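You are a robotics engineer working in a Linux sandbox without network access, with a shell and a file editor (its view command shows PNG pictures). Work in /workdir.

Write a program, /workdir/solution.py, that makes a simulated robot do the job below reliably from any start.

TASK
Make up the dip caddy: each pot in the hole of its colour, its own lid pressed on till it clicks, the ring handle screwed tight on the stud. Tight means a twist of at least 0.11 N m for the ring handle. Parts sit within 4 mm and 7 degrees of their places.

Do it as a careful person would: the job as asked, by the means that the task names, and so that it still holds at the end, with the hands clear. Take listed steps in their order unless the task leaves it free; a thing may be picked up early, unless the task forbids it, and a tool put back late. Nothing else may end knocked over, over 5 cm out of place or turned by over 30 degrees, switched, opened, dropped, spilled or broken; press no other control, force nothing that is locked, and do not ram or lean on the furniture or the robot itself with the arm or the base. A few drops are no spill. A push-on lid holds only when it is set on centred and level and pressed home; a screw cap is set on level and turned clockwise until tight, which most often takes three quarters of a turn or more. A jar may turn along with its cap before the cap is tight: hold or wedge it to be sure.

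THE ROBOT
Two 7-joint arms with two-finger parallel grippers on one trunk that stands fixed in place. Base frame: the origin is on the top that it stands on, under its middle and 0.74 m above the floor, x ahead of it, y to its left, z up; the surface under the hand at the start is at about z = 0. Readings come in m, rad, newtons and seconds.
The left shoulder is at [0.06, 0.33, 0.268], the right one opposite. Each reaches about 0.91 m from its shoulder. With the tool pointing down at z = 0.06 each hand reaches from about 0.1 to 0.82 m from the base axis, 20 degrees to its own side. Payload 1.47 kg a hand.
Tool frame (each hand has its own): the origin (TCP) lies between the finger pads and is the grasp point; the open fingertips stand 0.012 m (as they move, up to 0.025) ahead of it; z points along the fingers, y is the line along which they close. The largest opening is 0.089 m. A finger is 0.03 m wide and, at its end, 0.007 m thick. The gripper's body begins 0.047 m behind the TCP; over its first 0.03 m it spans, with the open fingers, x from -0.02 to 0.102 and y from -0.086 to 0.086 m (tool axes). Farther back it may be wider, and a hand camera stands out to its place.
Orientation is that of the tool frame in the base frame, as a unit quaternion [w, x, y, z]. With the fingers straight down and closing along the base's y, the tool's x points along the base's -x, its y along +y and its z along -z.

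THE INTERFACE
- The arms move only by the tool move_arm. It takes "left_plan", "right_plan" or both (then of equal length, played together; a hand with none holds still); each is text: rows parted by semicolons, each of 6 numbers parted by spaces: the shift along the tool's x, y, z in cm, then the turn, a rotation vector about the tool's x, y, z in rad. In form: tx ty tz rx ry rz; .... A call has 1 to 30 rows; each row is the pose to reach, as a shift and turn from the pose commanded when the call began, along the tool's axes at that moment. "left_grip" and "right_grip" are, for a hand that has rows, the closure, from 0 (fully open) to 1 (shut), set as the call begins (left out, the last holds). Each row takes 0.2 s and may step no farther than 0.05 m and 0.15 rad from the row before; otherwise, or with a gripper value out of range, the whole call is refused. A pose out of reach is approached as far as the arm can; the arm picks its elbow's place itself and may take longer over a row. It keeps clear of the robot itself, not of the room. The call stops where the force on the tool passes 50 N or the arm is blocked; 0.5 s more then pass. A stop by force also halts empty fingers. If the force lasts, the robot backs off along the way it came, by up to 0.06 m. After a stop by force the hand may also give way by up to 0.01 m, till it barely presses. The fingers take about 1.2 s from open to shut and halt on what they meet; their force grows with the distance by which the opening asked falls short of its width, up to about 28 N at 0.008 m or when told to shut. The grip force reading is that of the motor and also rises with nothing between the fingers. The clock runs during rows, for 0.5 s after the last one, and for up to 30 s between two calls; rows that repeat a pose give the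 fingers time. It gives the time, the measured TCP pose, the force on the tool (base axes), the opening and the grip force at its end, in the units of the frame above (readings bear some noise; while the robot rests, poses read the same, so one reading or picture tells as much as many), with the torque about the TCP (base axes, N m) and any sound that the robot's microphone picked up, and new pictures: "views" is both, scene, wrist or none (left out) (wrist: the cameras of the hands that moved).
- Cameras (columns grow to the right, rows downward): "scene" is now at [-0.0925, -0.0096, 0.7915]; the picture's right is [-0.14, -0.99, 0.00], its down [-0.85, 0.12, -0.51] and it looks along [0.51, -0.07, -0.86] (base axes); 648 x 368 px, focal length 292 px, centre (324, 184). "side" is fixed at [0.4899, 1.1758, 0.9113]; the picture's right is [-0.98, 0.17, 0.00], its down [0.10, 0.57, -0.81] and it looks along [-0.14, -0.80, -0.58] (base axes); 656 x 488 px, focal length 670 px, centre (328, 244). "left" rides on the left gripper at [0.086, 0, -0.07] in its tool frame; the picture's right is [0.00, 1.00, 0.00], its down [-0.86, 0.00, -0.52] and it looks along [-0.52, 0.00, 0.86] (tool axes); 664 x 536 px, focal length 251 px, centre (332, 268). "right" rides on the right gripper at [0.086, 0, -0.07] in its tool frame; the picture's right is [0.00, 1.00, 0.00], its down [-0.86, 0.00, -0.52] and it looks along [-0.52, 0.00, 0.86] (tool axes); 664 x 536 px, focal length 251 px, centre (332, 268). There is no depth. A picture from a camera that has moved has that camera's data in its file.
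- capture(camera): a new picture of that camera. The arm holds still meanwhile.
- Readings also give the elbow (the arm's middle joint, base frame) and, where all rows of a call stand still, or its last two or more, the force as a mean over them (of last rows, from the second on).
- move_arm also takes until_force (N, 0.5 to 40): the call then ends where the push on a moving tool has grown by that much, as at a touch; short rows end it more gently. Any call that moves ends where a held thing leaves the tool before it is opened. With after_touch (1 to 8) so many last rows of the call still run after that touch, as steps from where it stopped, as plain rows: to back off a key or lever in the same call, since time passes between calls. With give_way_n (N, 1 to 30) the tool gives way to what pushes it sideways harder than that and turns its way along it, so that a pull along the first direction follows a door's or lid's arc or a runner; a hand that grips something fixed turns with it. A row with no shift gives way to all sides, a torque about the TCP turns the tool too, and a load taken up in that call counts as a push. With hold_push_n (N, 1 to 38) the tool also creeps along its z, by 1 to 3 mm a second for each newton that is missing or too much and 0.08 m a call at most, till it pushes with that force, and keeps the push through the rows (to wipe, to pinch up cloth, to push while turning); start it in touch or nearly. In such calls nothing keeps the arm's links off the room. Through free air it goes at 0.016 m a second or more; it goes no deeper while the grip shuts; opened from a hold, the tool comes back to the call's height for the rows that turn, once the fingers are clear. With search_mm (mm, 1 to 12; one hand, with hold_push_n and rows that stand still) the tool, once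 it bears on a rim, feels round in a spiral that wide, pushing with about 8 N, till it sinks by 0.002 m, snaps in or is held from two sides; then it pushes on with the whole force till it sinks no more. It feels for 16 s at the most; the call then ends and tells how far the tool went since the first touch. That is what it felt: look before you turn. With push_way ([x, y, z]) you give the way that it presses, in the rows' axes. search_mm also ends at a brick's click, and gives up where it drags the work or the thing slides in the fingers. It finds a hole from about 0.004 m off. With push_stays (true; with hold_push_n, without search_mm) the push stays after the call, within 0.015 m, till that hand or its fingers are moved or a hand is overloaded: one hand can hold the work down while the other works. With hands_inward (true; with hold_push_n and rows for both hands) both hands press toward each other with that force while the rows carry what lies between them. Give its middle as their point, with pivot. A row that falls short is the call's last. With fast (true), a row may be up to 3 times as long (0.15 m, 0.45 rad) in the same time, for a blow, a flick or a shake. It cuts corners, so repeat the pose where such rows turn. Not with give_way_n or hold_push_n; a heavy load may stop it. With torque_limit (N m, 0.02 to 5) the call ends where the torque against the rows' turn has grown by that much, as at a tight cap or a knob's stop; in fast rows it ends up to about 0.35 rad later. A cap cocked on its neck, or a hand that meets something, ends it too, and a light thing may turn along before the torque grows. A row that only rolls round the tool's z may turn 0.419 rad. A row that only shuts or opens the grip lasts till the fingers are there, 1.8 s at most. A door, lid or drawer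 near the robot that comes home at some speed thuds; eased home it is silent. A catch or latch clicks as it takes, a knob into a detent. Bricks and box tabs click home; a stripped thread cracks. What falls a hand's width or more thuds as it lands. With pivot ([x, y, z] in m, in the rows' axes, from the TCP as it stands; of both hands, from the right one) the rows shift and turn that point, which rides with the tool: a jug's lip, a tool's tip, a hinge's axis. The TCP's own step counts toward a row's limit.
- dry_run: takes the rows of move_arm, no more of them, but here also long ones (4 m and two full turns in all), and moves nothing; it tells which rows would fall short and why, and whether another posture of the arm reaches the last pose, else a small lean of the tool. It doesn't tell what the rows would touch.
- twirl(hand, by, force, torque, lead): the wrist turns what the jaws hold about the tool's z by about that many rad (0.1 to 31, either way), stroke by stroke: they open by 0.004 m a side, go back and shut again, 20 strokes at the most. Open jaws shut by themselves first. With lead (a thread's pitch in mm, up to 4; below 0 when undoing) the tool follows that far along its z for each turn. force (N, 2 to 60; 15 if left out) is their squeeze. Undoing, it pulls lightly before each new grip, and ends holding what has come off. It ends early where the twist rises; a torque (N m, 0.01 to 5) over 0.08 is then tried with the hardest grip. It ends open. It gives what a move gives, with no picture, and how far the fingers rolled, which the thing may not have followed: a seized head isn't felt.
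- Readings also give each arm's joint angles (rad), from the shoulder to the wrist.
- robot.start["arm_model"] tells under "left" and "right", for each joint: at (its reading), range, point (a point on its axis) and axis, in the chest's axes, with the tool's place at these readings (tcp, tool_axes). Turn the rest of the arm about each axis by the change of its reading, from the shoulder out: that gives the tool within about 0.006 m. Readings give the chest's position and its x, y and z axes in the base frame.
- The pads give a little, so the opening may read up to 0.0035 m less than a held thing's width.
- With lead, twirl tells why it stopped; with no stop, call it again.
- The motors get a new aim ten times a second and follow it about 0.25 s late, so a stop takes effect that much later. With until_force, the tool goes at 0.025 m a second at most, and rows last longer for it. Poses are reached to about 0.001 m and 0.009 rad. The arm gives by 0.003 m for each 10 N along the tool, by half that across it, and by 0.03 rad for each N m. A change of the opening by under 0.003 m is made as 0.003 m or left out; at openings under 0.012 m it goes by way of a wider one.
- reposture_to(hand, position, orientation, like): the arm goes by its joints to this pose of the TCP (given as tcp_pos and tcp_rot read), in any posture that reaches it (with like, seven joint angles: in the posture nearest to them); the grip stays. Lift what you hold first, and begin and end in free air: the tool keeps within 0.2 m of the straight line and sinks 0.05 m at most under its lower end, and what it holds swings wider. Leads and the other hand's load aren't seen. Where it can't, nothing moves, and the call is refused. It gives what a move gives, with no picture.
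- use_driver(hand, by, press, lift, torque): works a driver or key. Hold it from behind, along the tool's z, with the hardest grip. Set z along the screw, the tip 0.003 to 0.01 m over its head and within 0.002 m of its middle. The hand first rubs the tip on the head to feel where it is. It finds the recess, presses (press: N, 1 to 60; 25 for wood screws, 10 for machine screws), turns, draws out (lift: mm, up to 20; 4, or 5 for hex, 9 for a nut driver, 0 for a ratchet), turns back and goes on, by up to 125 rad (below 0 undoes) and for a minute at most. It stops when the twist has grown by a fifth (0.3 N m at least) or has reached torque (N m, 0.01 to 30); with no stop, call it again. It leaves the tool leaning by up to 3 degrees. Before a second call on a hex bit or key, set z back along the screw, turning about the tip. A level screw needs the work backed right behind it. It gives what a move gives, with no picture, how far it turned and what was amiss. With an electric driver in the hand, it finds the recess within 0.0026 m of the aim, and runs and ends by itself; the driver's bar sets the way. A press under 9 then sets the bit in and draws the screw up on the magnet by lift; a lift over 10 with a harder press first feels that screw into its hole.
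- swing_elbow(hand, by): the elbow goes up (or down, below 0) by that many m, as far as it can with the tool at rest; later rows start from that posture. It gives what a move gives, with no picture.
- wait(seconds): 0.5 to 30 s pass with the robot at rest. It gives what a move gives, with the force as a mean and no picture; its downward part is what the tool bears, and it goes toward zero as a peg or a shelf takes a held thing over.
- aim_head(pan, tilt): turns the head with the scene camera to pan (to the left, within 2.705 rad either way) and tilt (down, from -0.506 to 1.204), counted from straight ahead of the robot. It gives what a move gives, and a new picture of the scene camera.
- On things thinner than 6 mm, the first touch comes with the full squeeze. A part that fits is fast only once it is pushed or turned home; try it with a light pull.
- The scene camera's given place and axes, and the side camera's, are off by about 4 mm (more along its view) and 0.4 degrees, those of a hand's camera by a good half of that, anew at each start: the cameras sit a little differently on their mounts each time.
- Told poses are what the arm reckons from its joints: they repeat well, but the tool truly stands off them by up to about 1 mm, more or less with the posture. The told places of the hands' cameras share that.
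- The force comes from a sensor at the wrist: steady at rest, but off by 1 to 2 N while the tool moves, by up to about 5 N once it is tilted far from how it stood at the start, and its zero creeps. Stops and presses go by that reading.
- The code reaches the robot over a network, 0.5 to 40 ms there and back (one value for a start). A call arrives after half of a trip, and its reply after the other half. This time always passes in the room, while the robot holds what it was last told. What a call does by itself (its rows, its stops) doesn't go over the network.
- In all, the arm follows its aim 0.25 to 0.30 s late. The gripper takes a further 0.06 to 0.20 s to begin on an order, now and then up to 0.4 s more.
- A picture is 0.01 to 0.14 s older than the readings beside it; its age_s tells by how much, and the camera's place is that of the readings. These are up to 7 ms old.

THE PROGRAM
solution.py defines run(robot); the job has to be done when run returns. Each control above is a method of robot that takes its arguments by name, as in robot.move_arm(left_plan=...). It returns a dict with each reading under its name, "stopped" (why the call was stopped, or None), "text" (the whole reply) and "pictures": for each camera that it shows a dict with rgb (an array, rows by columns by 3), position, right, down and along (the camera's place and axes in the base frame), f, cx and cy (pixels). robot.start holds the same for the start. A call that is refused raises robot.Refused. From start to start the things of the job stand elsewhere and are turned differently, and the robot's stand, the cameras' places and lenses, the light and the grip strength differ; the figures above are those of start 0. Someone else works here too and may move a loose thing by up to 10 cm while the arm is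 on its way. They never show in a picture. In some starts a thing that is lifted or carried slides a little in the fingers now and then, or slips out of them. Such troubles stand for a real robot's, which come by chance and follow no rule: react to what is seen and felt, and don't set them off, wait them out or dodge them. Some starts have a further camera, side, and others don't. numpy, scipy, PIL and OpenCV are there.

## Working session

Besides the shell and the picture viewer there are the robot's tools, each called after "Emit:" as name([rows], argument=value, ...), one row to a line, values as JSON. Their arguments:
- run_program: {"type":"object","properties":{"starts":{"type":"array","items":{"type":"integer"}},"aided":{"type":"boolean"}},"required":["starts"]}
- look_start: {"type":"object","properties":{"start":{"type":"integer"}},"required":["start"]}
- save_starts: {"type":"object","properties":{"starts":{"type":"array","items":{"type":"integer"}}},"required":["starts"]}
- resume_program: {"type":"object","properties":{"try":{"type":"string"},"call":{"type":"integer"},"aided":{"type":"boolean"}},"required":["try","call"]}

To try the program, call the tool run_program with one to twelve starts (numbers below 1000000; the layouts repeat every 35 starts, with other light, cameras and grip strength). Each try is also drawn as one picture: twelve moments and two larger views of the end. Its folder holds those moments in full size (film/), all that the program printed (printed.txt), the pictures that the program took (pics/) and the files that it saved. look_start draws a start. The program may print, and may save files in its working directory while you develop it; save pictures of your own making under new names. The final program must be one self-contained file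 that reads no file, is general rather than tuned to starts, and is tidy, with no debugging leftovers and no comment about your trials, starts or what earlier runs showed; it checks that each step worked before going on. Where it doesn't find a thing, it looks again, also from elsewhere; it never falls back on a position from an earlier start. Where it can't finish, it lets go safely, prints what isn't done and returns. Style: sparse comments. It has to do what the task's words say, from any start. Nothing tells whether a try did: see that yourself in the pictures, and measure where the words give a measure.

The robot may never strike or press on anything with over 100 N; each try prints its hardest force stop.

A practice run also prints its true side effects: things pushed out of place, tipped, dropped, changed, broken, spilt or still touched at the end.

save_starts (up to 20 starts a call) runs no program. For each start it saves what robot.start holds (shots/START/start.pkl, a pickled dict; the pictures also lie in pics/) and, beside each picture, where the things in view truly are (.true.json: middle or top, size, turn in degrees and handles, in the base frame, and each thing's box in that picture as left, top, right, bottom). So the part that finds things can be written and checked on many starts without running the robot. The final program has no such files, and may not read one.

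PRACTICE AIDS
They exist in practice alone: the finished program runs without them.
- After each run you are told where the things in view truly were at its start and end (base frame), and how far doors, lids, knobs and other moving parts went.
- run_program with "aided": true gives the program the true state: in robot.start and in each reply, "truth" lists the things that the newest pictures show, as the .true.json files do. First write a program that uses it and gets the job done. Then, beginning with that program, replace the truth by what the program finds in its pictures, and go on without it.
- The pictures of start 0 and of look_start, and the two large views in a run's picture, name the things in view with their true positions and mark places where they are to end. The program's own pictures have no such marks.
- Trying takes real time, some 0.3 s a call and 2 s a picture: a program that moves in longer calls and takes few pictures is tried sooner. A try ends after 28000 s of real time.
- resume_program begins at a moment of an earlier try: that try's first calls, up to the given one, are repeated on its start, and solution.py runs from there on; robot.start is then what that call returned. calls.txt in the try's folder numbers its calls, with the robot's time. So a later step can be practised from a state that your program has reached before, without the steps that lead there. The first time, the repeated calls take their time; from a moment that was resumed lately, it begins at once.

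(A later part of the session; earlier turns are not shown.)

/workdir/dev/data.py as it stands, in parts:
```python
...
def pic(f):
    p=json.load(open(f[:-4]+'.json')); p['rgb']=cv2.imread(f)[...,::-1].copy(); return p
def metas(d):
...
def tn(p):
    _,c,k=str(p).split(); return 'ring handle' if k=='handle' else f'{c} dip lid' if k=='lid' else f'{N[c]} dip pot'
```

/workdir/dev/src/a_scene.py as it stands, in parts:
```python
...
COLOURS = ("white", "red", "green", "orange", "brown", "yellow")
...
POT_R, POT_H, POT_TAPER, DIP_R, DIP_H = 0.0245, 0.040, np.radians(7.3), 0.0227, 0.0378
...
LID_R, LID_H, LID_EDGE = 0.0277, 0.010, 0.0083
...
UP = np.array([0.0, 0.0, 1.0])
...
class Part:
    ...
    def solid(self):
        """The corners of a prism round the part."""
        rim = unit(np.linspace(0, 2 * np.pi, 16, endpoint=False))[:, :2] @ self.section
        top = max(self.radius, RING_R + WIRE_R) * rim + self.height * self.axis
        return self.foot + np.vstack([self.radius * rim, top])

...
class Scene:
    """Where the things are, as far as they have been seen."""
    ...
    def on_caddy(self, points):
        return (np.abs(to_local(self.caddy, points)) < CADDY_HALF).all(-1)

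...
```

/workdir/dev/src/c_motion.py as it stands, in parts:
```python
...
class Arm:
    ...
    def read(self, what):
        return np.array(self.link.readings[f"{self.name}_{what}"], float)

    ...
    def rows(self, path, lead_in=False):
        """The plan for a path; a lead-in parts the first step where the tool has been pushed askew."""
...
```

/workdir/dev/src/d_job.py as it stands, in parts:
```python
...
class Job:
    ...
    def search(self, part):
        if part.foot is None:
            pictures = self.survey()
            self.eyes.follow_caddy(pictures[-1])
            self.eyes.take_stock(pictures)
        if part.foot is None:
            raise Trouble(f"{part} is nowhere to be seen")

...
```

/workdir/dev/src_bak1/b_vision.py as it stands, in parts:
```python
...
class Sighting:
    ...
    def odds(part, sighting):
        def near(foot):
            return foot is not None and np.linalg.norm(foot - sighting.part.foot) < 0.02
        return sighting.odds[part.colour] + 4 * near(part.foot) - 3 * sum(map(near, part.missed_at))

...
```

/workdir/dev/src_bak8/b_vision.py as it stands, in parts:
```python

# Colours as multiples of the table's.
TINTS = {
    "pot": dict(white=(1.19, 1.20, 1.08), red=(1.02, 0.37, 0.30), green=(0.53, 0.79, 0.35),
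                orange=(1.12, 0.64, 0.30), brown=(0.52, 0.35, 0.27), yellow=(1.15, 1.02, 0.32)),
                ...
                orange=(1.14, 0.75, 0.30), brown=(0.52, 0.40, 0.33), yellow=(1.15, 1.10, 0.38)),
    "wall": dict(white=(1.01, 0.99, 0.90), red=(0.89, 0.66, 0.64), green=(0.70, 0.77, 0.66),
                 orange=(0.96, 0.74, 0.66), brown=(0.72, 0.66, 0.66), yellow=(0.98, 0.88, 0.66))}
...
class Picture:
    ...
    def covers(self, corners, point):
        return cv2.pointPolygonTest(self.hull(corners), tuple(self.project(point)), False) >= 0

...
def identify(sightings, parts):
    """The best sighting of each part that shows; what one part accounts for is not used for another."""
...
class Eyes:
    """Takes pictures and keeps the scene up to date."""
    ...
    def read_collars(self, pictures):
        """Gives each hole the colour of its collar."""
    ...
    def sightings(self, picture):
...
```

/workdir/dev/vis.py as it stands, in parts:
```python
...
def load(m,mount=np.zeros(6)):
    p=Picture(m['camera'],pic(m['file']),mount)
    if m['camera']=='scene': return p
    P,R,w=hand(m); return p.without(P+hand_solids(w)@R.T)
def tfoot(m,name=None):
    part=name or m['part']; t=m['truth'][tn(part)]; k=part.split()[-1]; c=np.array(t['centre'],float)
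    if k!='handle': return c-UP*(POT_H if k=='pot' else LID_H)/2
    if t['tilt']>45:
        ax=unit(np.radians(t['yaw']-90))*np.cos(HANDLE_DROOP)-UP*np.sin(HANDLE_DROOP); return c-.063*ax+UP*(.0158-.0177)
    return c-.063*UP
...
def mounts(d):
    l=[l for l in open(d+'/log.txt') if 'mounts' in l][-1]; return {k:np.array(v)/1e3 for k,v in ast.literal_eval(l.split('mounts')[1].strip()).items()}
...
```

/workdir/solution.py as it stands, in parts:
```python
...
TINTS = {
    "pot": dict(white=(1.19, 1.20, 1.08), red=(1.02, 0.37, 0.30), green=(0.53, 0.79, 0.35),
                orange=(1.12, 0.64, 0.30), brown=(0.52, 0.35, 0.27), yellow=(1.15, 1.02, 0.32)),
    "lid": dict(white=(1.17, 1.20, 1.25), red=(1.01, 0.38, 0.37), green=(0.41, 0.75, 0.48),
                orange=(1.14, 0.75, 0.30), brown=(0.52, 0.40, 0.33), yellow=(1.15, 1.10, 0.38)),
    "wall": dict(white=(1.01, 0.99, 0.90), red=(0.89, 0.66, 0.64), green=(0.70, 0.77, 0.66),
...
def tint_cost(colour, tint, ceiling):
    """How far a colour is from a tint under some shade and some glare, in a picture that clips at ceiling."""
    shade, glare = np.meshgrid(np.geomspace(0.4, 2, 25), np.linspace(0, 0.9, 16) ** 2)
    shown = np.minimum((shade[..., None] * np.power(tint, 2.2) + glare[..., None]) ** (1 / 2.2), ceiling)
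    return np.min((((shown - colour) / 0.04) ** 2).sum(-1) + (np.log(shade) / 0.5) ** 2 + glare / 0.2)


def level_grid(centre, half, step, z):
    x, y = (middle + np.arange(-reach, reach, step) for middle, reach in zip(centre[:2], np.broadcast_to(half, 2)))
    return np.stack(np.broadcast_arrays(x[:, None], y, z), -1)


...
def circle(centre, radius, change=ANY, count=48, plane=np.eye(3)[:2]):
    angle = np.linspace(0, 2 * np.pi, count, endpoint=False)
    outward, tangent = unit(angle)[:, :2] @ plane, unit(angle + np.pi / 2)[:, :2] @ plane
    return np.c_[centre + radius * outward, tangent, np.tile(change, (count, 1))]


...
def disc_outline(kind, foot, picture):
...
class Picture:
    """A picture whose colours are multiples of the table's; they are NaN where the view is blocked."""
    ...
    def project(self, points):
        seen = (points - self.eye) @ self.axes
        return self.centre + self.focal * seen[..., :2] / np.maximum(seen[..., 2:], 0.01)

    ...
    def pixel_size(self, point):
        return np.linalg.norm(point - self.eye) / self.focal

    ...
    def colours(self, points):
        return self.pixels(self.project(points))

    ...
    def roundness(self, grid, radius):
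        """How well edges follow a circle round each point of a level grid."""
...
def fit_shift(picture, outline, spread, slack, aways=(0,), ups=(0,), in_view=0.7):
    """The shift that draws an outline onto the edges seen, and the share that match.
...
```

View /workdir/dev/m.jpg

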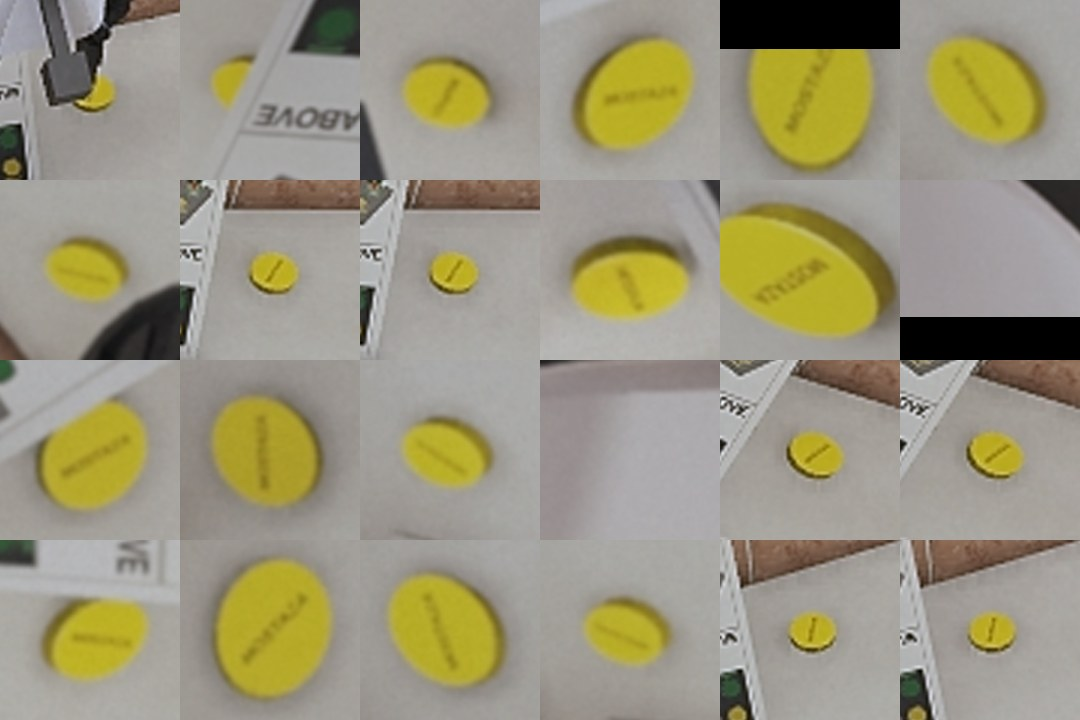

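```bash
cd /workdir && ls /tmp/*.py | tr '\n' ' '; ls dev; ls shots | wc -l; ls -d runs/*/meta.jsonl | wc -l; df -h /workdir | tail -1; ls shots/148 shots/148/pics; grep -n "TINT\|tint" /tmp/*.py | head -20
```

```text
/tmp/c.py /tmp/d.py /tmp/drop.py /tmp/e.py /tmp/g1.py /tmp/g2.py /tmp/g3.py /tmp/h0.py /tmp/h1.py /tmp/h2.py /tmp/ly.py /tmp/ly2.py /tmp/ly3.py /tmp/ly4.py /tmp/ly5.py /tmp/ly6.py /tmp/new_sl.py /tmp/res.py /tmp/sl.py /tmp/sl2.py /tmp/sl3.py /tmp/sl4.py /tmp/sl5.py /tmp/sl6.py /tmp/sl7.py /tmp/sl8.py /tmp/t.py /tmp/t2.py /tmp/tip.py /tmp/tip2.py /tmp/v.py /tmp/v1.py /tmp/v2.py /tmp/v3.py /tmp/v4.py /tmp/x1.py /tmp/y1.py /tmp/y2.py NOTES.md
base0.py
build.py
cam.py
data.py
errs.py
final_v1.py
final_v2.py
geo.py
h0.npy
held.pkl
heldh.pkl
lay.py
layouts.png
ld.py
lint.py
m.jpg
m2.jpg
mont.py
mounts.pkl
replay.py
scenes0.jpg
scenes1.jpg
scenes2.jpg
sheet.py
src
src_bak1
src_bak2
src_bak3
src_bak4
src_bak5
src_bak6
src_bak7
src_bak8
sum.sh
vis.py
95
130
/dev/vda        252G  7.4G   74G  10% /
shots/148:
pics
start.pkl

shots/148/pics:
000_left.json
000_left.png
000_left.true.json
000_right.json
000_right.png
000_right.true.json
000_scene.json
000_scene.png
000_scene.true.json
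000_side.json
000_side.png
000_side.true.json
/tmp/c.py:26:            rows.append(dict(file=m['file'],tag=m['tag'],kind=kind,lab=lab,foot=s.part.foot,f=list(FEAT),cost=[tint_cost(FEAT[4],TINTS[kind][c]) for c in COLOURS],target=m['part']))
/tmp/ly2.py:19:    w=np.array(W[c]); l=np.array(L[c]); print(c,len(w),'wall',np.nanmedian(w,0).round(2),w.std(0).round(2),(w/w.mean(1,keepdims=True)).std(0).round(3),'label',np.nanmedian(l,0).round(2),l.std(0).round(2), TINTS['pot'][c])
/tmp/y2.py:13:        print(n,kind,f'match {match:.2f} let {let:.3f} col',col.round(2),'tint',round(3.8*np.sqrt(tint_cost(col,TINTS[kind]['yellow'],p.ceiling)),1),'odds',round(s.odds['yellow'],1),'table',(254/p.ceiling).round())
```

Emit:
save_starts(starts=[2000,2001,2002,2003,2004,2005,2006,2007,2008,2009,2010,2011,2012,2013,2014,2015,2016,2017,2018,2019])

```text
shots/2000: start.pkl, pics/000_scene.true.json, pics/000_right.true.json, pics/000_left.true.json
shots/2001: start.pkl, pics/000_scene.true.json, pics/000_right.true.json, pics/000_left.true.json
shots/2002: start.pkl, pics/000_scene.true.json, pics/000_right.true.json, pics/000_left.true.json
shots/2003: start.pkl, pics/000_scene.true.json, pics/000_right.true.json, pics/000_left.true.json, pics/000_side.true.json
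shots/2004: start.pkl, pics/000_scene.true.json, pics/000_right.true.json, pics/000_left.true.json
shots/2005: start.pkl, pics/000_scene.true.json, pics/000_right.true.json, pics/000_left.true.json
shots/2006: start.pkl, pics/000_scene.true.json, pics/000_right.true.json, pics/000_left.true.json, pics/000_side.true.json
shots/2007: start.pkl, pics/000_scene.true.json, pics/000_right.true.json, pics/000_left.true.json, pics/000_side.true.json
shots/2008: start.pkl, pics/000_scene.true.json, pics/000_right.true.json, pics/000_left.true.json, pics/000_side.true.json
shots/2009: start.pkl, pics/000_scene.true.json, pics/000_right.true.json, pics/000_left.true.json, pics/000_side.true.json
shots/2010: start.pkl, pics/000_scene.true.json, pics/000_right.true.json, pics/000_left.true.json
shots/2011: start.pkl, pics/000_scene.true.json, pics/000_right.true.json, pics/000_left.true.json
shots/2012: start.pkl, pics/000_scene.true.json, pics/000_right.true.json, pics/000_left.true.json
shots/2013: start.pkl, pics/000_scene.true.json, pics/000_right.true.json, pics/000_left.true.json, pics/000_side.true.json
shots/2014: start.pkl, pics/000_scene.true.json, pics/000_right.true.json, pics/000_left.true.json
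shots/2015: start.pkl, pics/000_scene.true.json, pics/000_right.true.json, pics/000_left.true.json, pics/000_side.true.json
shots/2016: start.pkl, pics/000_scene.true.json, pics/000_right.true.json, pics/000_left.true.json, pics/000_side.true.json
shots/2017: start.pkl, pics/000_scene.true.json, pics/000_right.true.json, pics/000_left.true.json, pics/000_side.true.json
shots/2018: start.pkl, pics/000_scene.true.json, pics/000_right.true.json, pics/000_left.true.json
shots/2019: start.pkl, pics/000_scene.true.json, pics/000_right.true.json, pics/000_left.true.json
```

Emit:
save_starts(starts=[2020,2021,2022,2023,2024,2025,2026,2027,2028,2029,2030,2031,2032,2033,2034,2035,2036,2037,2038,2039])

```text
shots/2020: start.pkl, pics/000_scene.true.json, pics/000_right.true.json, pics/000_left.true.json, pics/000_side.true.json
shots/2021: start.pkl, pics/000_scene.true.json, pics/000_right.true.json, pics/000_left.true.json, pics/000_side.true.json
shots/2022: start.pkl, pics/000_scene.true.json, pics/000_right.true.json, pics/000_left.true.json, pics/000_side.true.json
shots/2023: start.pkl, pics/000_scene.true.json, pics/000_right.true.json, pics/000_left.true.json, pics/000_side.true.json
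shots/2024: start.pkl, pics/000_scene.true.json, pics/000_right.true.json, pics/000_left.true.json
shots/2025: start.pkl, pics/000_scene.true.json, pics/000_right.true.json, pics/000_left.true.json, pics/000_side.true.json
shots/2026: start.pkl, pics/000_scene.true.json, pics/000_right.true.json, pics/000_left.true.json
shots/2027: start.pkl, pics/000_scene.true.json, pics/000_right.true.json, pics/000_left.true.json
shots/2028: start.pkl, pics/000_scene.true.json, pics/000_right.true.json, pics/000_left.true.json
shots/2029: start.pkl, pics/000_scene.true.json, pics/000_right.true.json, pics/000_left.true.json
shots/2030: start.pkl, pics/000_scene.true.json, pics/000_right.true.json, pics/000_left.true.json, pics/000_side.true.json
shots/2031: start.pkl, pics/000_scene.true.json, pics/000_right.true.json, pics/000_left.true.json
shots/2032: start.pkl, pics/000_scene.true.json, pics/000_right.true.json, pics/000_left.true.json, pics/000_side.true.json
shots/2033: start.pkl, pics/000_scene.true.json, pics/000_right.true.json, pics/000_left.true.json
shots/2034: start.pkl, pics/000_scene.true.json, pics/000_right.true.json, pics/000_left.true.json, pics/000_side.true.json
shots/2035: start.pkl, pics/000_scene.true.json, pics/000_right.true.json, pics/000_left.true.json, pics/000_side.true.json
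shots/2036: start.pkl, pics/000_scene.true.json, pics/000_right.true.json, pics/000_left.true.json, pics/000_side.true.json
shots/2037: start.pkl, pics/000_scene.true.json, pics/000_right.true.json, pics/000_left.true.json
shots/2038: start.pkl, pics/000_scene.true.json, pics/000_right.true.json, pics/000_left.true.json, pics/000_side.true.json
shots/2039: start.pkl, pics/000_scene.true.json, pics/000_right.true.json, pics/000_left.true.json, pics/000_side.true.json
```

Emit:
save_starts(starts=[2040,2041,2042,2043,2044,2045,2046,2047,2048,2049,2050,2051,2052,2053,2054,2055,2056,2057,2058,2059])

```text
shots/2040: start.pkl, pics/000_scene.true.json, pics/000_right.true.json, pics/000_left.true.json, pics/000_side.true.json
shots/2041: start.pkl, pics/000_scene.true.json, pics/000_right.true.json, pics/000_left.true.json, pics/000_side.true.json
shots/2042: start.pkl, pics/000_scene.true.json, pics/000_right.true.json, pics/000_left.true.json, pics/000_side.true.json
shots/2043: start.pkl, pics/000_scene.true.json, pics/000_right.true.json, pics/000_left.true.json
shots/2044: start.pkl, pics/000_scene.true.json, pics/000_right.true.json, pics/000_left.true.json, pics/000_side.true.json
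shots/2045: start.pkl, pics/000_scene.true.json, pics/000_right.true.json, pics/000_left.true.json
shots/2046: start.pkl, pics/000_scene.true.json, pics/000_right.true.json, pics/000_left.true.json
shots/2047: start.pkl, pics/000_scene.true.json, pics/000_right.true.json, pics/000_left.true.json
shots/2048: start.pkl, pics/000_scene.true.json, pics/000_right.true.json, pics/000_left.true.json, pics/000_side.true.json
shots/2049: start.pkl, pics/000_scene.true.json, pics/000_right.true.json, pics/000_left.true.json, pics/000_side.true.json
shots/2050: start.pkl, pics/000_scene.true.json, pics/000_right.true.json, pics/000_left.true.json
shots/2051: start.pkl, pics/000_scene.true.json, pics/000_right.true.json, pics/000_left.true.json, pics/000_side.true.json
shots/2052: start.pkl, pics/000_scene.true.json, pics/000_right.true.json, pics/000_left.true.json, pics/000_side.true.json
shots/2053: start.pkl, pics/000_scene.true.json, pics/000_right.true.json, pics/000_left.true.json
shots/2054: start.pkl, pics/000_scene.true.json, pics/000_right.true.json, pics/000_left.true.json, pics/000_side.true.json
shots/2055: start.pkl, pics/000_scene.true.json, pics/000_right.true.json, pics/000_left.true.json, pics/000_side.true.json
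shots/2056: start.pkl, pics/000_scene.true.json, pics/000_right.true.json, pics/000_left.true.json
shots/2057: start.pkl, pics/000_scene.true.json, pics/000_right.true.json, pics/000_left.true.json, pics/000_side.true.json
shots/2058: start.pkl, pics/000_scene.true.json, pics/000_right.true.json, pics/000_left.true.json
shots/2059: start.pkl, pics/000_scene.true.json, pics/000_right.true.json, pics/000_left.true.json
```

Emit:
save_starts(starts=[2060,2061,2062,2063,2064,2065,2066,2067,2068,2069,2070,2071,2072,2073,2074,2075,2076,2077,2078,2079])

```text
shots/2060: start.pkl, pics/000_scene.true.json, pics/000_right.true.json, pics/000_left.true.json
shots/2061: start.pkl, pics/000_scene.true.json, pics/000_right.true.json, pics/000_left.true.json, pics/000_side.true.json
shots/2062: start.pkl, pics/000_scene.true.json, pics/000_right.true.json, pics/000_left.true.json
shots/2063: start.pkl, pics/000_scene.true.json, pics/000_right.true.json, pics/000_left.true.json, pics/000_side.true.json
shots/2064: start.pkl, pics/000_scene.true.json, pics/000_right.true.json, pics/000_left.true.json, pics/000_side.true.json
shots/2065: start.pkl, pics/000_scene.true.json, pics/000_right.true.json, pics/000_left.true.json, pics/000_side.true.json
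shots/2066: start.pkl, pics/000_scene.true.json, pics/000_right.true.json, pics/000_left.true.json, pics/000_side.true.json
shots/2067: start.pkl, pics/000_scene.true.json, pics/000_right.true.json, pics/000_left.true.json
shots/2068: start.pkl, pics/000_scene.true.json, pics/000_right.true.json, pics/000_left.true.json
shots/2069: start.pkl, pics/000_scene.true.json, pics/000_right.true.json, pics/000_left.true.json
shots/2070: start.pkl, pics/000_scene.true.json, pics/000_right.true.json, pics/000_left.true.json
shots/2071: start.pkl, pics/000_scene.true.json, pics/000_right.true.json, pics/000_left.true.json, pics/000_side.true.json
shots/2072: start.pkl, pics/000_scene.true.json, pics/000_right.true.json, pics/000_left.true.json, pics/000_side.true.json
shots/2073: start.pkl, pics/000_scene.true.json, pics/000_right.true.json, pics/000_left.true.json, pics/000_side.true.json
shots/2074: start.pkl, pics/000_scene.true.json, pics/000_right.true.json, pics/000_left.true.json, pics/000_side.true.json
shots/2075: start.pkl, pics/000_scene.true.json, pics/000_right.true.json, pics/000_left.true.json
shots/2076: start.pkl, pics/000_scene.true.json, pics/000_right.true.json, pics/000_left.true.json, pics/000_side.true.json
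shots/2077: start.pkl, pics/000_scene.true.json, pics/000_right.true.json, pics/000_left.true.json
shots/2078: start.pkl, pics/000_scene.true.json, pics/000_right.true.json, pics/000_left.true.json, pics/000_side.true.json
shots/2079: start.pkl, pics/000_scene.true.json, pics/000_right.true.json, pics/000_left.true.json, pics/000_side.true.json
```

```bash
cd /workdir && head -c 900 shots/148/pics/000_left.true.json; echo; cat /tmp/c.py
```

```text
{"time_s": 0.0, "things": [{"name": "black dip caddy", "centre": [0.29, 0.15, 0.019], "size": [0.256, 0.184, 0.037], "yaw": -90.0, "tilt": 0, "foot_top_z": [0.0, 0.037], "box": [0, 0, 157, 173]}, {"name": "garlic dip pot", "centre": [0.266, 0.478, 0.02], "size": [0.049, 0.049, 0.04], "yaw": 9.0, "tilt": 0, "foot_top_z": [0.0, 0.04], "box": [288, 0, 345, 70]}, {"name": "hot dip pot", "centre": [0.066, 0.137, 0.02], "size": [0.049, 0.049, 0.04], "yaw": -61.0, "tilt": 0, "foot_top_z": [0.0, 0.04]}, {"name": "herb dip pot", "centre": [0.399, 0.427, 0.02], "size": [0.049, 0.049, 0.04], "yaw": -87.0, "tilt": 0, "foot_top_z": [0.0, 0.04], "box": [253, 166, 297, 212]}, {"name": "almond dip pot", "centre": [0.287, 0.387, 0.02], "size": [0.049, 0.049, 0.04], "yaw": -36.0, "tilt": 0, "foot_top_z": [0.0, 0.04], "box": [188, 28, 251, 98]}, {"name": "gravy dip pot", "centre": [0.433, 0.242, 0.02], "si
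exec(open('/workdir/dev/vis.py').read())
import collections
rows=[]; hrows=[]; k0=int(sys.argv[1])
for d in RUNS[5+k0::2]:
  M=metas(d); S=[m for m in M if m['tag']=='survey'][:9]; cnt=collections.Counter(); X=[]
  for m in M:
    cnt[m['tag'],m['part']]+=1
    if m['tag'] in('grab','seat_pot','press') and cnt[m['tag'],m['part']]<2+m['part'].endswith('handle'): X.append(m)
  for m in S+X:
    T=S[8]['truth'] if m['tag']=='survey' else m['truth']; mm=dict(m,truth=T); p=cal(m); cad=tpose(mm)
    if m['camera']=='scene':
        q,_=fit(lambda t:[(p.remount(t),caddy_outline(cad,p.eye))],np.zeros(6),np.repeat((.004,.007),3),(4,2.5,1.5,1.5),.1); p.remount(q)
    t=T['leaflet']; p=p.without([leaflet_corners(np.r_[t['centre'][:2],np.radians(t['yaw']+90)])]); sc=Scene(); sc.caddy=cad
    things={(k,c):tfoot(mm,f'the {c} {k}') for k in ('pot','lid') for c in COLOURS if tn(f'the {c} {k}') in T}
    area=(p.eye,.32,.0015) if p.eye[2]<.3 else (TABLE_MIDDLE,TABLE_HALF,.0025); table=level_grid(*area,0)
    free=(box_gap(table-UP,cad,CADDY_HALF,0)>.01)&(sc.robot_gap(table)>.01)
    jobs=[('pot',table,free),('lid',table,free)]
    for kind,level in (('pot',HOLE_FLOOR),('lid',LID_RESTING)):
        g=level_grid(cad,.18,area[2],level); jobs.append((kind,g,sc.on_caddy(g)))
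    for kind,g,a in jobs:
        got=set()
        for s in sight_discs(p,kind,g,a):
            lab=next((k for k,v in things.items() if k[0]==kind and np.linalg.norm(v-s.part.foot)<.01),None)
            if lab and (lab in got or np.linalg.norm(things[lab]-s.part.foot)>.006 or lab[0]=='pot' and np.linalg.norm((things[lab]-things.get(('lid',lab[1]),9))[:2])<.01): continue
            got.add(lab)
            rows.append(dict(file=m['file'],tag=m['tag'],kind=kind,lab=lab,foot=s.part.foot,f=list(FEAT),cost=[tint_cost(FEAT[4],TINTS[kind][c]) for c in COLOURS],target=m['part']))
    if 'ring handle' in T and (m['tag']=='survey' or m['part'].endswith('handle')):
        f=tfoot(mm,'the ring handle'); t=T['ring handle']; ly=t['tilt']>45
        for s in sight_handles(p,table,free):
            ok=np.linalg.norm(s.part.foot-f)<.012 and s.part.lying==ly and (not ly or abs(wrap(s.part.yaw-np.radians(t['yaw']-90)))<.17)
            hrows.append((ok,list(FEAT),m['tag'],m['file'][14:],s.part.foot.round(2)))
pickle.dump((rows,hrows),open(f'/tmp/rows{k0}.pkl','wb'))
```

```bash
cd /workdir && cat > /tmp/k1.py <<'E'
exec(open('/workdir/dev/vis.py').read())
k0=int(sys.argv[1]); rows=[]
def measure(p,things,src,tag):
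    for kind in('lid','pot'):
        for c in COLOURS:
            t=things.get(tn(f'the {c} {kind}'))
            if not t or t['tilt']>5: continue
            foot=np.array(t['centre'],float)-UP*(POT_H if kind=='pot' else LID_H)/2
            if kind=='pot' and foot[2]>.003:
                l=things.get(tn(f'the {c} lid'))
                if l and l['centre'][2]>.03: continue
            if foot[2]>.05: continue
            u=p.project(foot)
            if not(0<u[0]<p.rgb.shape[1] and 0<u[1]<p.rgb.shape[0]) or p.pixel_size(foot)>.0045: continue
            radius,top=(DIP_R,DIP_H) if kind=='pot' else (LID_R,LID_EDGE)
            g=level_grid(foot,0.05,0.0025,foot[2]); r=np.nan_to_num(p.roundness(g+top*UP,radius))*(np.linalg.norm(g-foot,axis=-1)<.014)
            i=np.unravel_index(r.argmax(),r.shape)
            if r[i]<.38: continue
            f=g[i]; shift,match=fit_shift(p,disc_outline(kind,f,p),(0.005,0.005,1e-6),0.0022)
            face=p.colours(level_grid(f+shift,0.0145,0.0007,f[2]+top)); seen=np.isfinite(face[...,0])
            if seen.mean()<.9: continue
            col=np.median(face[seen],0); grey=np.where(seen,face.mean(-1),col.mean())
            let=np.percentile(np.abs(grey-ndimage.median_filter(grey,13)),96)
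            rows.append(dict(src=src,tag=tag,kind=kind,c=c,col=col,ceil=p.ceiling,let=let,match=match,round=r[i],px=p.pixel_size(f),foot=foot,eye=p.eye,cam=p.camera))
for d in sorted(glob.glob('/workdir/shots/*'))[k0::2]:
    for cam in('scene','left','right'):
        f=f'{d}/pics/000_{cam}.png'; T={t['name']:t for t in json.load(open(f[:-4]+'.true.json'))['things']}
        measure(Picture(cam,pic(f),np.zeros(6)),T,f,'shot')
for d in NEW[k0::2]:
    try: M=metas(d); mo=mounts(d)
    except Exception as e: continue
    for m in M[:9]+[m for m in M[9:] if m['tag'] in('grab','press','aim') and not m['held']][::2]:
        T={k:v for k,v in m['truth'].items() if k in m['seen']}
        measure(load(m,mo[m['camera']]),T,m['file'],m['tag'])
pickle.dump(rows,open(f'/tmp/k{k0}.pkl','wb')); print(len(rows))
E
export OMP_NUM_THREADS=1; time (python3 /tmp/k1.py 0 & python3 /tmp/k1.py 1; wait)
```

```text
5762
5975
real	2m59.493s
user	4m8.940s
sys	0m23.671s
```

```bash
cd /workdir && cat > /tmp/k2.py <<'E'
exec(open('/workdir/dev/vis.py').read())
R=pickle.load(open('/tmp/k0.pkl','rb'))+pickle.load(open('/tmp/k1.pkl','rb'))
R=[r for r in R if r['match']>.55]
import collections
W,H=420,330
im=np.full((H*3,W*4,3),255,np.uint8)
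for ki,kind in enumerate(('lid','pot')):
  for ci,c in enumerate(COLOURS):
    S=[r for r in R if r['kind']==kind and r['c']==c]
    cost=np.array([3.8*np.sqrt(tint_cost(r['col'],TINTS[kind][c],r['ceil'])) for r in S])
    col=np.array([r['col'] for r in S])
    print(kind,c,len(S),'cost pct',np.percentile(cost,[50,90,99,99.8]).round(1),'col lo',np.percentile(col,1,0).round(2),'med',np.median(col,0).round(2),'hi',np.percentile(col,99,0).round(2))
    k=ki*6+ci; ox,oy=(k%4)*W,(k//4)*H
    cv2.rectangle(im,(ox,oy),(ox+W-1,oy+H-1),(0,0,0)); cv2.putText(im,f'{kind} {c}',(ox+5,oy+15),0,.5,(0,0,0))
    big=int(np.argmax(TINTS[kind][c]))
    for r,co in zip(S,cost):
        for ch,bgr in enumerate(((0,0,255),(0,160,0),(255,0,0))):
            if ch!=big: cv2.circle(im,(int(ox+r['col'][big]/1.6*W),int(oy+H-r['col'][ch]/1.5*H)),1,bgr if co<9 else (0,0,0),-1)
    for ch in range(3): cv2.drawMarker(im,(int(ox+TINTS[kind][c][big]/1.6*W),int(oy+H-TINTS[kind][c][ch]/1.5*H)),(0,200,255),0,14,2)
cv2.imwrite('/workdir/dev/m.png',im)
E
python3 /tmp/k2.py
```

```text
lid white 924 cost pct [ 2.8  5.1  7.9 12. ] col lo [1.   0.99 0.98] med [1.11 1.13 1.16] hi [1.26 1.28 1.34]
lid red 856 cost pct [ 3.7  8.3 13.  14.1] col lo [0.83 0.27 0.23] med [0.99 0.41 0.39] hi [1.14 0.68 0.69]
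lid green 945 cost pct [ 4.   5.6  7.9 10.8] col lo [0.32 0.58 0.34] med [0.5  0.77 0.53] hi [0.78 0.96 0.8 ]
lid orange 911 cost pct [ 4.6 11.6 14.6 15. ] col lo [0.98 0.56 0.14] med [1.12 0.71 0.29] hi [1.26 0.91 0.66]
lid brown 908 cost pct [3.1 4.7 6.2 8.3] col lo [0.45 0.32 0.25] med [0.58 0.48 0.43] hi [0.81 0.75 0.74]
lid yellow 917 cost pct [ 4.2  8.2 12.1 13.6] col lo [0.96 0.88 0.22] med [1.12 1.06 0.38] hi [1.25 1.22 0.77]
pot white 654 cost pct [ 2.8  5.1  8.  11.4] col lo [1.02 1.   0.86] med [1.14 1.14 1.02] hi [1.24 1.26 1.21]
pot red 935 cost pct [ 3.9  7.  10.5 12.4] col lo [0.83 0.25 0.17] med [0.98 0.37 0.3 ] hi [1.13 0.76 0.74]
pot green 939 cost pct [3.1 5.4 6.8 8.2] col lo [0.42 0.61 0.23] med [0.52 0.75 0.34] hi [0.82 0.96 0.75]
pot orange 961 cost pct [ 3.8  7.1 10.4 10.9] col lo [0.99 0.51 0.18] med [1.1  0.65 0.32] hi [1.21 0.87 0.72]
pot brown 970 cost pct [2.9 5.2 6.4 7.7] col lo [0.43 0.26 0.17] med [0.56 0.39 0.31] hi [0.81 0.72 0.7 ]
pot yellow 1040 cost pct [ 4.4  7.5  9.7 10.9] col lo [0.97 0.81 0.19] med [1.09 0.96 0.29] hi [1.23 1.13 0.74]
```

View /workdir/dev/m.png

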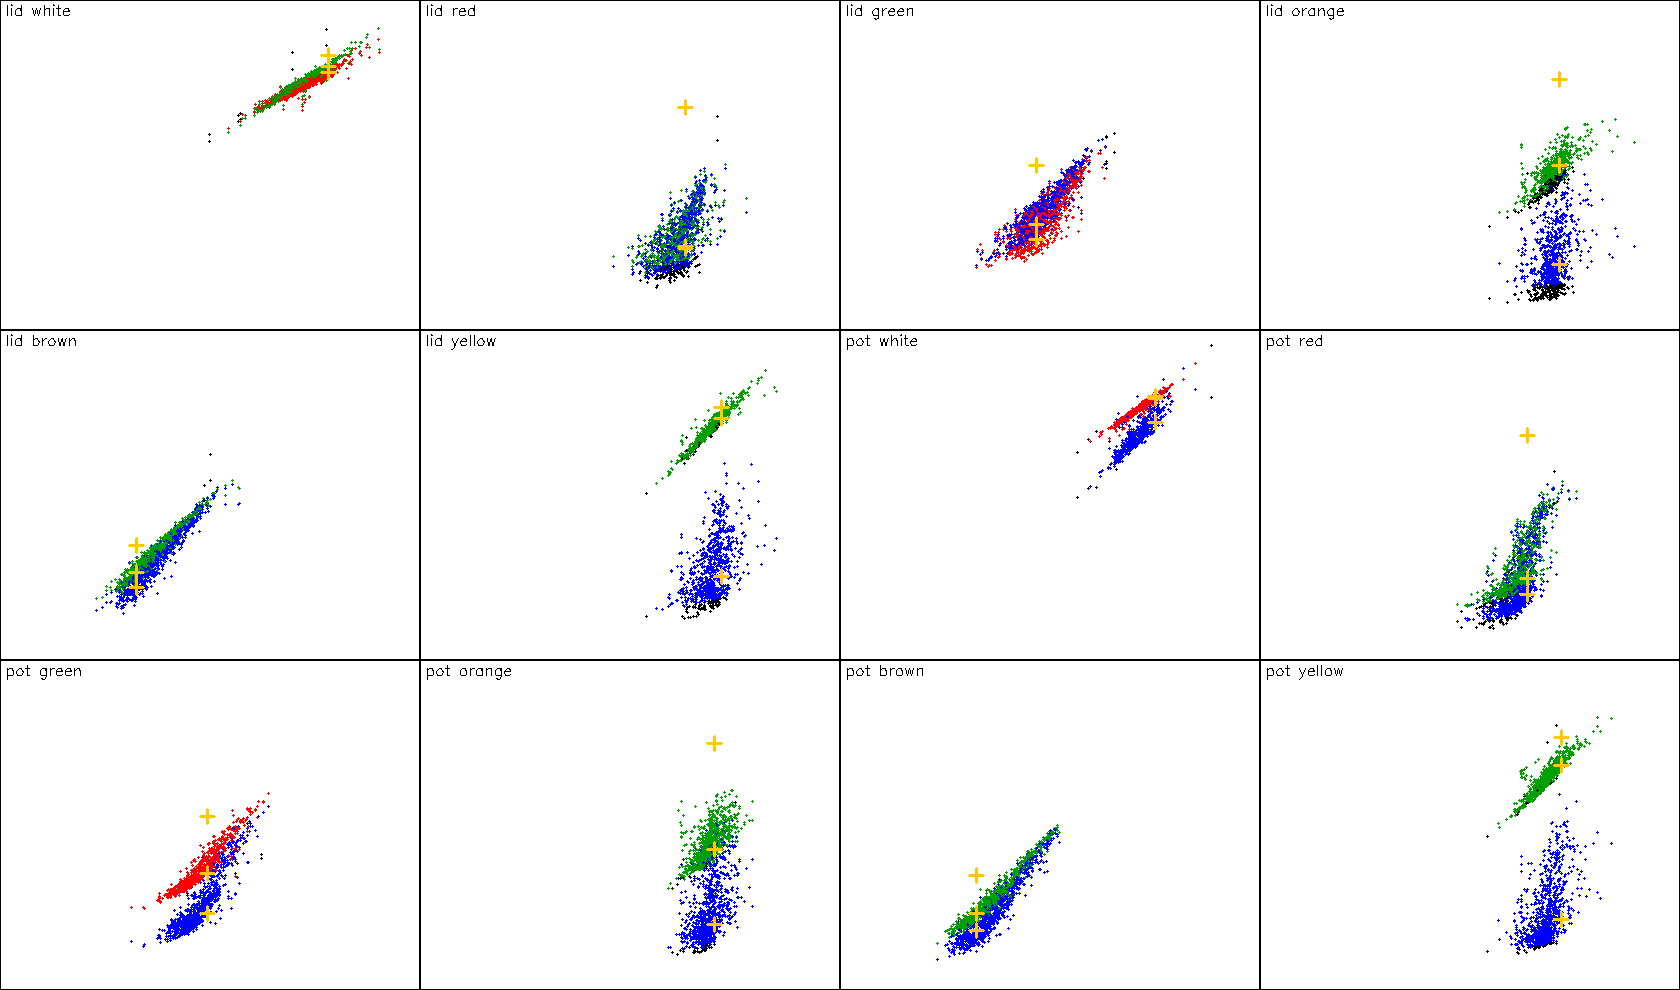

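```bash
cd /workdir && cat > /tmp/k3.py <<'E'
exec(open('/workdir/dev/vis.py').read())
from scipy.optimize import minimize
R=pickle.load(open('/tmp/k0.pkl','rb'))+pickle.load(open('/tmp/k1.pkl','rb'))
R=[r for r in R if r['match']>.55]
shade,glare=(a.ravel() for a in np.meshgrid(np.geomspace(0.4,2,25),np.linspace(0,0.9,16)**2))
def cost(col,ceil,tint,sig=.04,ss=.5,gs=.2):
    shown=np.minimum(((shade[:,None]*np.power(np.abs(tint),2.2)+glare[:,None])**(1/2.2))[None].astype('f4'),ceil[:,None])
    return ((((shown-col[:,None])/sig)**2).sum(-1)+(np.log(shade)/ss)**2+glare/gs).min(1)
new={}
for kind in('lid','pot'):
    new[kind]={}
    D={c:(np.array([r['col'] for r in R if r['kind']==kind and r['c']==c],'f4'),np.array([r['ceil'] for r in R if r['kind']==kind and r['c']==c],'f4')) for c in COLOURS}
    for c in COLOURS:
        col,ceil=D[c]
        f=lambda t:(cost(col[::2],ceil[::2],t)**1.5).mean()
        t=minimize(f,np.array(TINTS[kind][c])*.95,method='Nelder-Mead',options=dict(xatol=.004,fatol=.003)).x.round(2)
        new[kind][c]=tuple(map(float,t))
    for c in COLOURS:
        col,ceil=D[c]
        for T in (TINTS,new):
            C=3.8*np.sqrt(np.array([cost(col,ceil,np.array(T[kind][o])) for o in COLOURS])); i=COLOURS.index(c)
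            mg=np.delete(C,i,0).min(0)-C[i]
            print(kind,c,T[kind][c],'cost',np.percentile(C[i],[50,90,99,99.8]).round(1),'margin',np.percentile(mg,[.2,1,10,50]).round(1))
print(new); pickle.dump(new,open('/tmp/newt.pkl','wb'))
E
time python3 /tmp/k3.py
```

```text
lid white (1.17, 1.2, 1.25) cost [ 2.8  5.1  7.9 12. ] margin [-2.1  0.5  7.8 15.7]
lid white (1.13, 1.15, 1.18) cost [ 2.   3.8  6.7 10.5] margin [-0.3  2.2  9.9 18.3]
lid red (1.01, 0.38, 0.37) cost [ 3.7  8.3 13.  14.1] margin [ 7.3  9.2 12.6 18.2]
lid red (0.95, 0.3, 0.27) cost [3.1 4.9 6.  7. ] margin [ 6.1  7.6 10.9 17.1]
lid green (0.41, 0.75, 0.48) cost [ 4.   5.6  7.9 10.8] margin [ 5.2  7.1 11.7 18.4]
lid green (0.38, 0.7, 0.43) cost [ 3.6  5.3  7.5 10.3] margin [ 4.8  6.6 11.7 18.5]
lid orange (1.14, 0.75, 0.3) cost [ 4.6 11.6 14.6 15. ] margin [ 6.6  7.8 13.3 19.2]
lid orange (1.08, 0.66, 0.17) cost [3.4 5.  6.3 7.2] margin [ 4.9  8.1 13.8 20.6]
lid brown (0.52, 0.4, 0.33) cost [3.1 4.7 6.2 8.3] margin [ 2.7  5.5 10.  14.2]
lid brown (0.5, 0.38, 0.32) cost [3.  4.7 6.2 8.1] margin [ 1.5  3.8  8.9 12.7]
lid yellow (1.15, 1.1, 0.38) cost [ 4.2  8.2 12.1 13.6] margin [-0.   2.   6.8 15.5]
lid yellow (1.06, 1.01, 0.25) cost [3.3 5.2 7.  7.7] margin [ 1.3  2.7  9.4 18.8]
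pot white (1.19, 1.2, 1.08) cost [ 2.8  5.1  8.  11.4] margin [-0.1  2.9  6.1 10.6]
pot white (1.16, 1.15, 1.03) cost [ 2.4  4.5  7.7 10. ] margin [ 0.3  3.6  7.1 11.2]
pot red (1.02, 0.37, 0.3) cost [ 3.9  7.  10.5 12.4] margin [ 3.3  3.6  5.9 13.5]
pot red (0.93, 0.29, 0.21) cost [2.6 5.1 6.6 7.7] margin [ 2.3  3.8  6.  14.8]
pot green (0.53, 0.79, 0.35) cost [3.1 5.4 6.8 8.2] margin [ 2.7  4.2 12.9 22.8]
pot green (0.48, 0.72, 0.29) cost [2.4 4.8 6.5 8.2] margin [ 3.1  4.7 12.4 21.7]
pot orange (1.12, 0.64, 0.3) cost [ 3.8  7.1 10.4 10.9] margin [ 2.4  3.6  7.  13.2]
pot orange (1.06, 0.59, 0.22) cost [3.4 5.1 6.5 7.2] margin [ 2.6  3.7  7.4 14.9]
pot brown (0.52, 0.35, 0.27) cost [2.9 5.2 6.4 7.7] margin [ 3.5  4.7  8.9 13.7]
pot brown (0.52, 0.32, 0.24) cost [2.6 4.7 5.9 6.1] margin [ 2.6  3.2  6.9 11. ]
pot yellow (1.15, 1.02, 0.32) cost [ 4.4  7.5  9.7 10.9] margin [ 2.1  2.7 12.1 19.2]
pot yellow (1.05, 0.92, 0.22) cost [2.9 4.9 6.7 7.8] margin [ 3.3  4.  13.1 21. ]
{'lid': {'white': (1.13, 1.15, 1.18), 'red': (0.95, 0.3, 0.27), 'green': (0.38, 0.7, 0.43), 'orange': (1.08, 0.66, 0.17), 'brown': (0.5, 0.38, 0.32), 'yellow': (1.06, 1.01, 0.25)}, 'pot': {'white': (1.16, 1.15, 1.03), 'red': (0.93, 0.29, 0.21), 'green': (0.48, 0.72, 0.29), 'orange': (1.06, 0.59, 0.22), 'brown': (0.52, 0.32, 0.24), 'yellow': (1.05, 0.92, 0.22)}}
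real	0m7.217s
user	0m6.375s
sys	0m0.750s
```

```bash
cd /workdir && python3 - <<'E'
p='dev/src/b_vision.py'
s=open(p).read()
old=s[s.index('    "pot": dict(white=(1.19'):s.index('    "wall": dict(')]
new='''    "pot": dict(white=(1.16, 1.15, 1.03), red=(0.93, 0.29, 0.21), green=(0.48, 0.72, 0.29),
                orange=(1.06, 0.59, 0.22), brown=(0.52, 0.33, 0.25), yellow=(1.05, 0.92, 0.22)),
    "lid": dict(white=(1.13, 1.15, 1.18), red=(0.95, 0.30, 0.27), green=(0.38, 0.70, 0.43),
                orange=(1.08, 0.66, 0.17), brown=(0.50, 0.38, 0.32), yellow=(1.06, 1.01, 0.25)),
'''
s=s.replace(old,new).replace("# Colours as multiples of the table's.","# Colours without glare, as multiples of the table's.")
open(p,'w').write(s)
E
cat > /tmp/k4.py <<'E'
exec(open('/workdir/dev/vis.py').read())
import re
k0=int(sys.argv[1]); out=[]; done=set()
runs=[]
for d in NEW[::-1]:
    n=d.split('start')[1]
    if n not in done and os.path.exists(d+'/log.txt') and open(d+'/log.txt').readline().startswith('STOCK'): done.add(n); runs.append(d)
for d in runs[k0::2]:
    try: M=metas(d)
    except Exception: continue
    L=open(d+'/log.txt').read().splitlines()
    n=int(re.search(r'pics (\d+)',L[0])[1]); vec=lambda k:np.array(re.search(k+r' \[([^\]]*)\]',L[0])[1].split(),float)
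    mo={k:np.array(v)/1e3 for k,v in ast.literal_eval(L[14].split('mounts')[1].strip()).items()}
    clock=float(L[0].split()[1]); M=[m for m in M if m['readings']['clock']<=clock+.6][-n:]
    sc=Scene(); sc.caddy=vec('caddy'); sc.leaflet=vec('leaflet'); ey=Eyes(None,sc)
    P=[load(m,mo[m['camera']]) for m in M]
    ey.read_collars(P); holes=ast.literal_eval(L[14].split('holes')[1].split('mounts')[0].strip())
    hok=all(np.allclose(sc.holes[c],holes[c]) for c in COLOURS)
    S=[s for p in P for s in ey.sightings(p)]
    found=identify(S,sc.parts); res={}
    for part in sc.parts:
        f=tfoot(M[-1],str(part)); own=[s.odds[part.colour] for s in S if s.part.kind==part.kind and np.linalg.norm(s.part.foot-f)<.015]
        res[str(part)]=(np.linalg.norm(found[part].part.foot-f) if part in found else 9, sorted(own)[::-1])
    left=[s for s in S if not any(s.picture.covers(f.part.solid(),s.landmark) for f in found.values())]
    out.append(dict(d=d,hok=hok,res=res,left=[(s.part.kind,s.part.foot,s.odds,s.picture.pixel_size(s.part.foot),bool(sc.on_caddy(s.part.foot))) for s in left]))
    pickle.dump(out,open(f'/tmp/s{k0}.pkl','wb'))
E
export OMP_NUM_THREADS=1; time (python3 /tmp/k4.py 0 & python3 /tmp/k4.py 1; wait)
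```

```text
real	9m20.190s
user	15m6.353s
sys	0m3.303s
```

```bash
cd /workdir && cat > /tmp/k5.py <<'E'
import pickle,numpy as np
np.set_printoptions(suppress=True,linewidth=160)
O=pickle.load(open('/tmp/s0.pkl','rb'))+pickle.load(open('/tmp/s1.pkl','rb'))
print(len(O),'holes bad',[o['d'][-16:] for o in O if not o['hok']])
for name in O[0]['res']:
    err=np.array([o['res'][name][0] for o in O]); best=np.array([(o['res'][name][1]+[-99])[0] for o in O]); cnt=np.array([sum(v>0 for v in o['res'][name][1]) for o in O])
    _,c,k=name.split()
    fl=np.array([max([l[2][c] for l in o['left'] if l[0]==k and not l[4]]+[-30]) for o in O]); fc=np.array([max([l[2][c] for l in o['left'] if l[0]==k and l[4]]+[-30]) for o in O])
    print(f'{name:16}','bad',[o['d'][-14:] for o,e in zip(O,err) if e>.01],'best',np.sort(best)[[0,1,5,len(O)//2]].round(1),'n',np.sort(cnt)[[0,1,5,len(O)//2]],'false table',np.sort(fl)[[len(O)//2,-5,-2,-1]].round(1),'caddy',np.sort(fc)[[len(O)//2,-5,-1]].round(1))
E
python3 /tmp/k5.py
```

```text
66 holes bad []
the white pot    bad ['s/034_start133', 's/028_start113'] best [-1.1 -0.1  6.6  8.7] n [0 0 3 5] false table [-17.6  -6.6  -1.1  -0.1] caddy [-30 -30 -30]
the red pot      bad [] best [ 8.3  8.8  9.1 10.2] n [3 4 5 7] false table [-8.8 -6.2 -5.4 -4.9] caddy [-19.1 -14.2 -13.6]
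the green pot    bad [] best [ 7.4  8.1  8.8 10.1] n [4 4 4 5] false table [-16.4 -10.2 -10.   -9.7] caddy [-8.2 -4.8 -4.1]
the orange pot   bad [] best [5.9 6.1 8.2 9.8] n [3 3 4 5] false table [-11.1  -3.8  -3.3  -3.2] caddy [-27.4 -22.  -21. ]
the brown pot    bad [] best [4.  5.9 7.7 9.9] n [2 2 4 6] false table [-6.1  0.7  1.1  1.6] caddy [0.4 2.3 3. ]
the yellow pot   bad [] best [ 8.1  8.3  8.8 10.5] n [3 3 4 6] false table [-14.9  -9.6  -9.   -8.9] caddy [-30.  -28.1 -25.8]
the white lid    bad [] best [2.5 2.6 5.2 9.5] n [3 3 3 7] false table [-30.  -11.7  -9.5  -8.4] caddy [-30 -30 -30]
the red lid      bad [] best [2.9 4.3 5.1 7.9] n [2 2 3 5] false table [-20.3 -14.2 -12.9 -12.6] caddy [-28.  -24.6 -21.1]
the green lid    bad [] best [2.8 3.7 6.5 9.4] n [2 2 4 8] false table [-30.  -19.1 -17.4 -14.6] caddy [-15.3 -12.8 -11.1]
the orange lid   bad [] best [2.3 4.2 5.4 8.1] n [2 2 4 5] false table [-26.2 -12.4 -11.5 -10.4] caddy [-30.  -27.6 -24.8]
the brown lid    bad [] best [3.8 6.3 7.2 9.1] n [3 3 4 8] false table [-17.8  -8.5  -7.4  -5.8] caddy [-7.6 -4.9 -4. ]
the yellow lid   bad [] best [4.8 4.8 6.3 9.1] n [2 3 3 6] false table [-30.  -18.7 -17.1 -11.6] caddy [-30 -30 -30]
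the ring handle  bad [] best [3.7 4.8 6.7 9.2] n [2 2 3 5] false table [-2.6 -0.4  0.6  1.3] caddy [-11.5  -5.9  -4.8]
```

```bash
cd /workdir && cat >> /tmp/k5.py <<'E'
print()
for o in O[:40]:
    for l in o['left']:
        if l[0]=='pot' and l[2]['brown']>0.3: print(o['d'][-13:],l[1].round(3),round(l[2]['brown'],1),round(l[3]*1e3,2),l[4])
E
python3 /tmp/k5.py | tail -n +16 | head -60; grep -A1 STOCK runs/034_start133/log.txt runs/028_start113/log.txt | cut -c1-200
```

```text
/045_start158 [0.333 0.229 0.006] 2.3 1.83 True
/045_start158 [0.698 0.426 0.   ] 1.0 4.47 False
/045_start150 [0.311 0.081 0.006] 1.1 2.04 True
045_start1010 [ 0.314 -0.085  0.006] 1.5 1.87 True
/044_start132 [0.347 0.116 0.006] 0.5 1.96 True
/043_start144 [ 0.359 -0.082  0.006] 0.5 1.88 True
/043_start144 [0.698 0.235 0.   ] 0.8 4.24 False
/036_start141 [ 0.31  -0.199  0.006] 0.9 1.83 True
/036_start141 [ 0.316 -0.212  0.006] 2.4 1.83 True
/034_start134 [ 0.203 -0.101  0.006] 0.4 1.89 True
/034_start134 [ 0.203 -0.106  0.006] 1.5 1.78 True
/034_start131 [ 0.205 -0.109  0.006] 0.8 1.91 True
/034_start131 [ 0.205 -0.115  0.006] 1.8 1.78 True
/034_start129 [ 0.337 -0.178  0.006] 0.7 1.88 True
/032_start122 [0.366 0.355 0.006] 1.0 1.76 True
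/032_start120 [ 0.179 -0.044  0.006] 1.9 1.84 True
/032_start120 [ 0.179 -0.05   0.006] 0.4 1.81 True
/032_start120 [0.698 0.187 0.   ] 1.6 5.12 False
/032_start118 [0.246 0.059 0.006] 1.0 1.76 True
/032_start118 [0.246 0.053 0.006] 1.1 1.8 True
/028_start115 [0.305 0.069 0.006] 0.4 1.76 True
/028_start115 [0.311 0.081 0.006] 0.9 2.04 True
/028_start115 [0.305 0.064 0.006] 1.2 1.82 True
/028_start112 [0.234 0.081 0.006] 1.3 1.78 True
/028_start112 [0.24  0.094 0.006] 0.6 2.1 True
/028_start112 [0.233 0.075 0.006] 0.9 1.82 True
s/026_start29 [ 0.204 -0.101  0.006] 1.0 1.9 True
s/026_start29 [ 0.204 -0.107  0.006] 2.0 1.78 True
s/026_start16 [ 0.181 -0.012  0.006] 1.6 1.8 True
s/026_start16 [ 0.181 -0.018  0.006] 1.0 1.78 True
s/020_start15 [ 0.18  -0.044  0.006] 0.9 1.84 True
s/020_start15 [ 0.179 -0.05   0.006] 0.8 1.81 True
/045_start155 [ 0.179 -0.044  0.006] 1.5 1.86 True
/045_start155 [ 0.179 -0.049  0.006] 1.3 1.78 True
/044_start127 [0.124 0.144 0.006] 0.8 1.86 True
runs/034_start133/log.txt:STOCK 89 pics 15 caddy [0.2888 0.1513 0.0009] leaflet [ 0.553  0.162 -0.126] missing []
runs/034_start133/log.txt-      the white pot [ 0.25   0.512 -0.   ] err [-2.  1. -0.] tilt 0
--
runs/028_start113/log.txt:STOCK 90 pics 15 caddy [ 0.2904  0.15   -0.0011] leaflet [ 0.602  0.186 -0.056] missing ['the white pot']
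runs/028_start113/log.txt-      the white pot None 
--
runs/028_start113/log.txt:STOCK 140 pics 9 caddy [ 0.2904  0.15   -0.0011] leaflet [ 0.602  0.186 -0.056] missing []
runs/028_start113/log.txt-      the white pot [0.2654 0.4791 0.    ] err [-0.6  1.1  0. ] tilt 0
```

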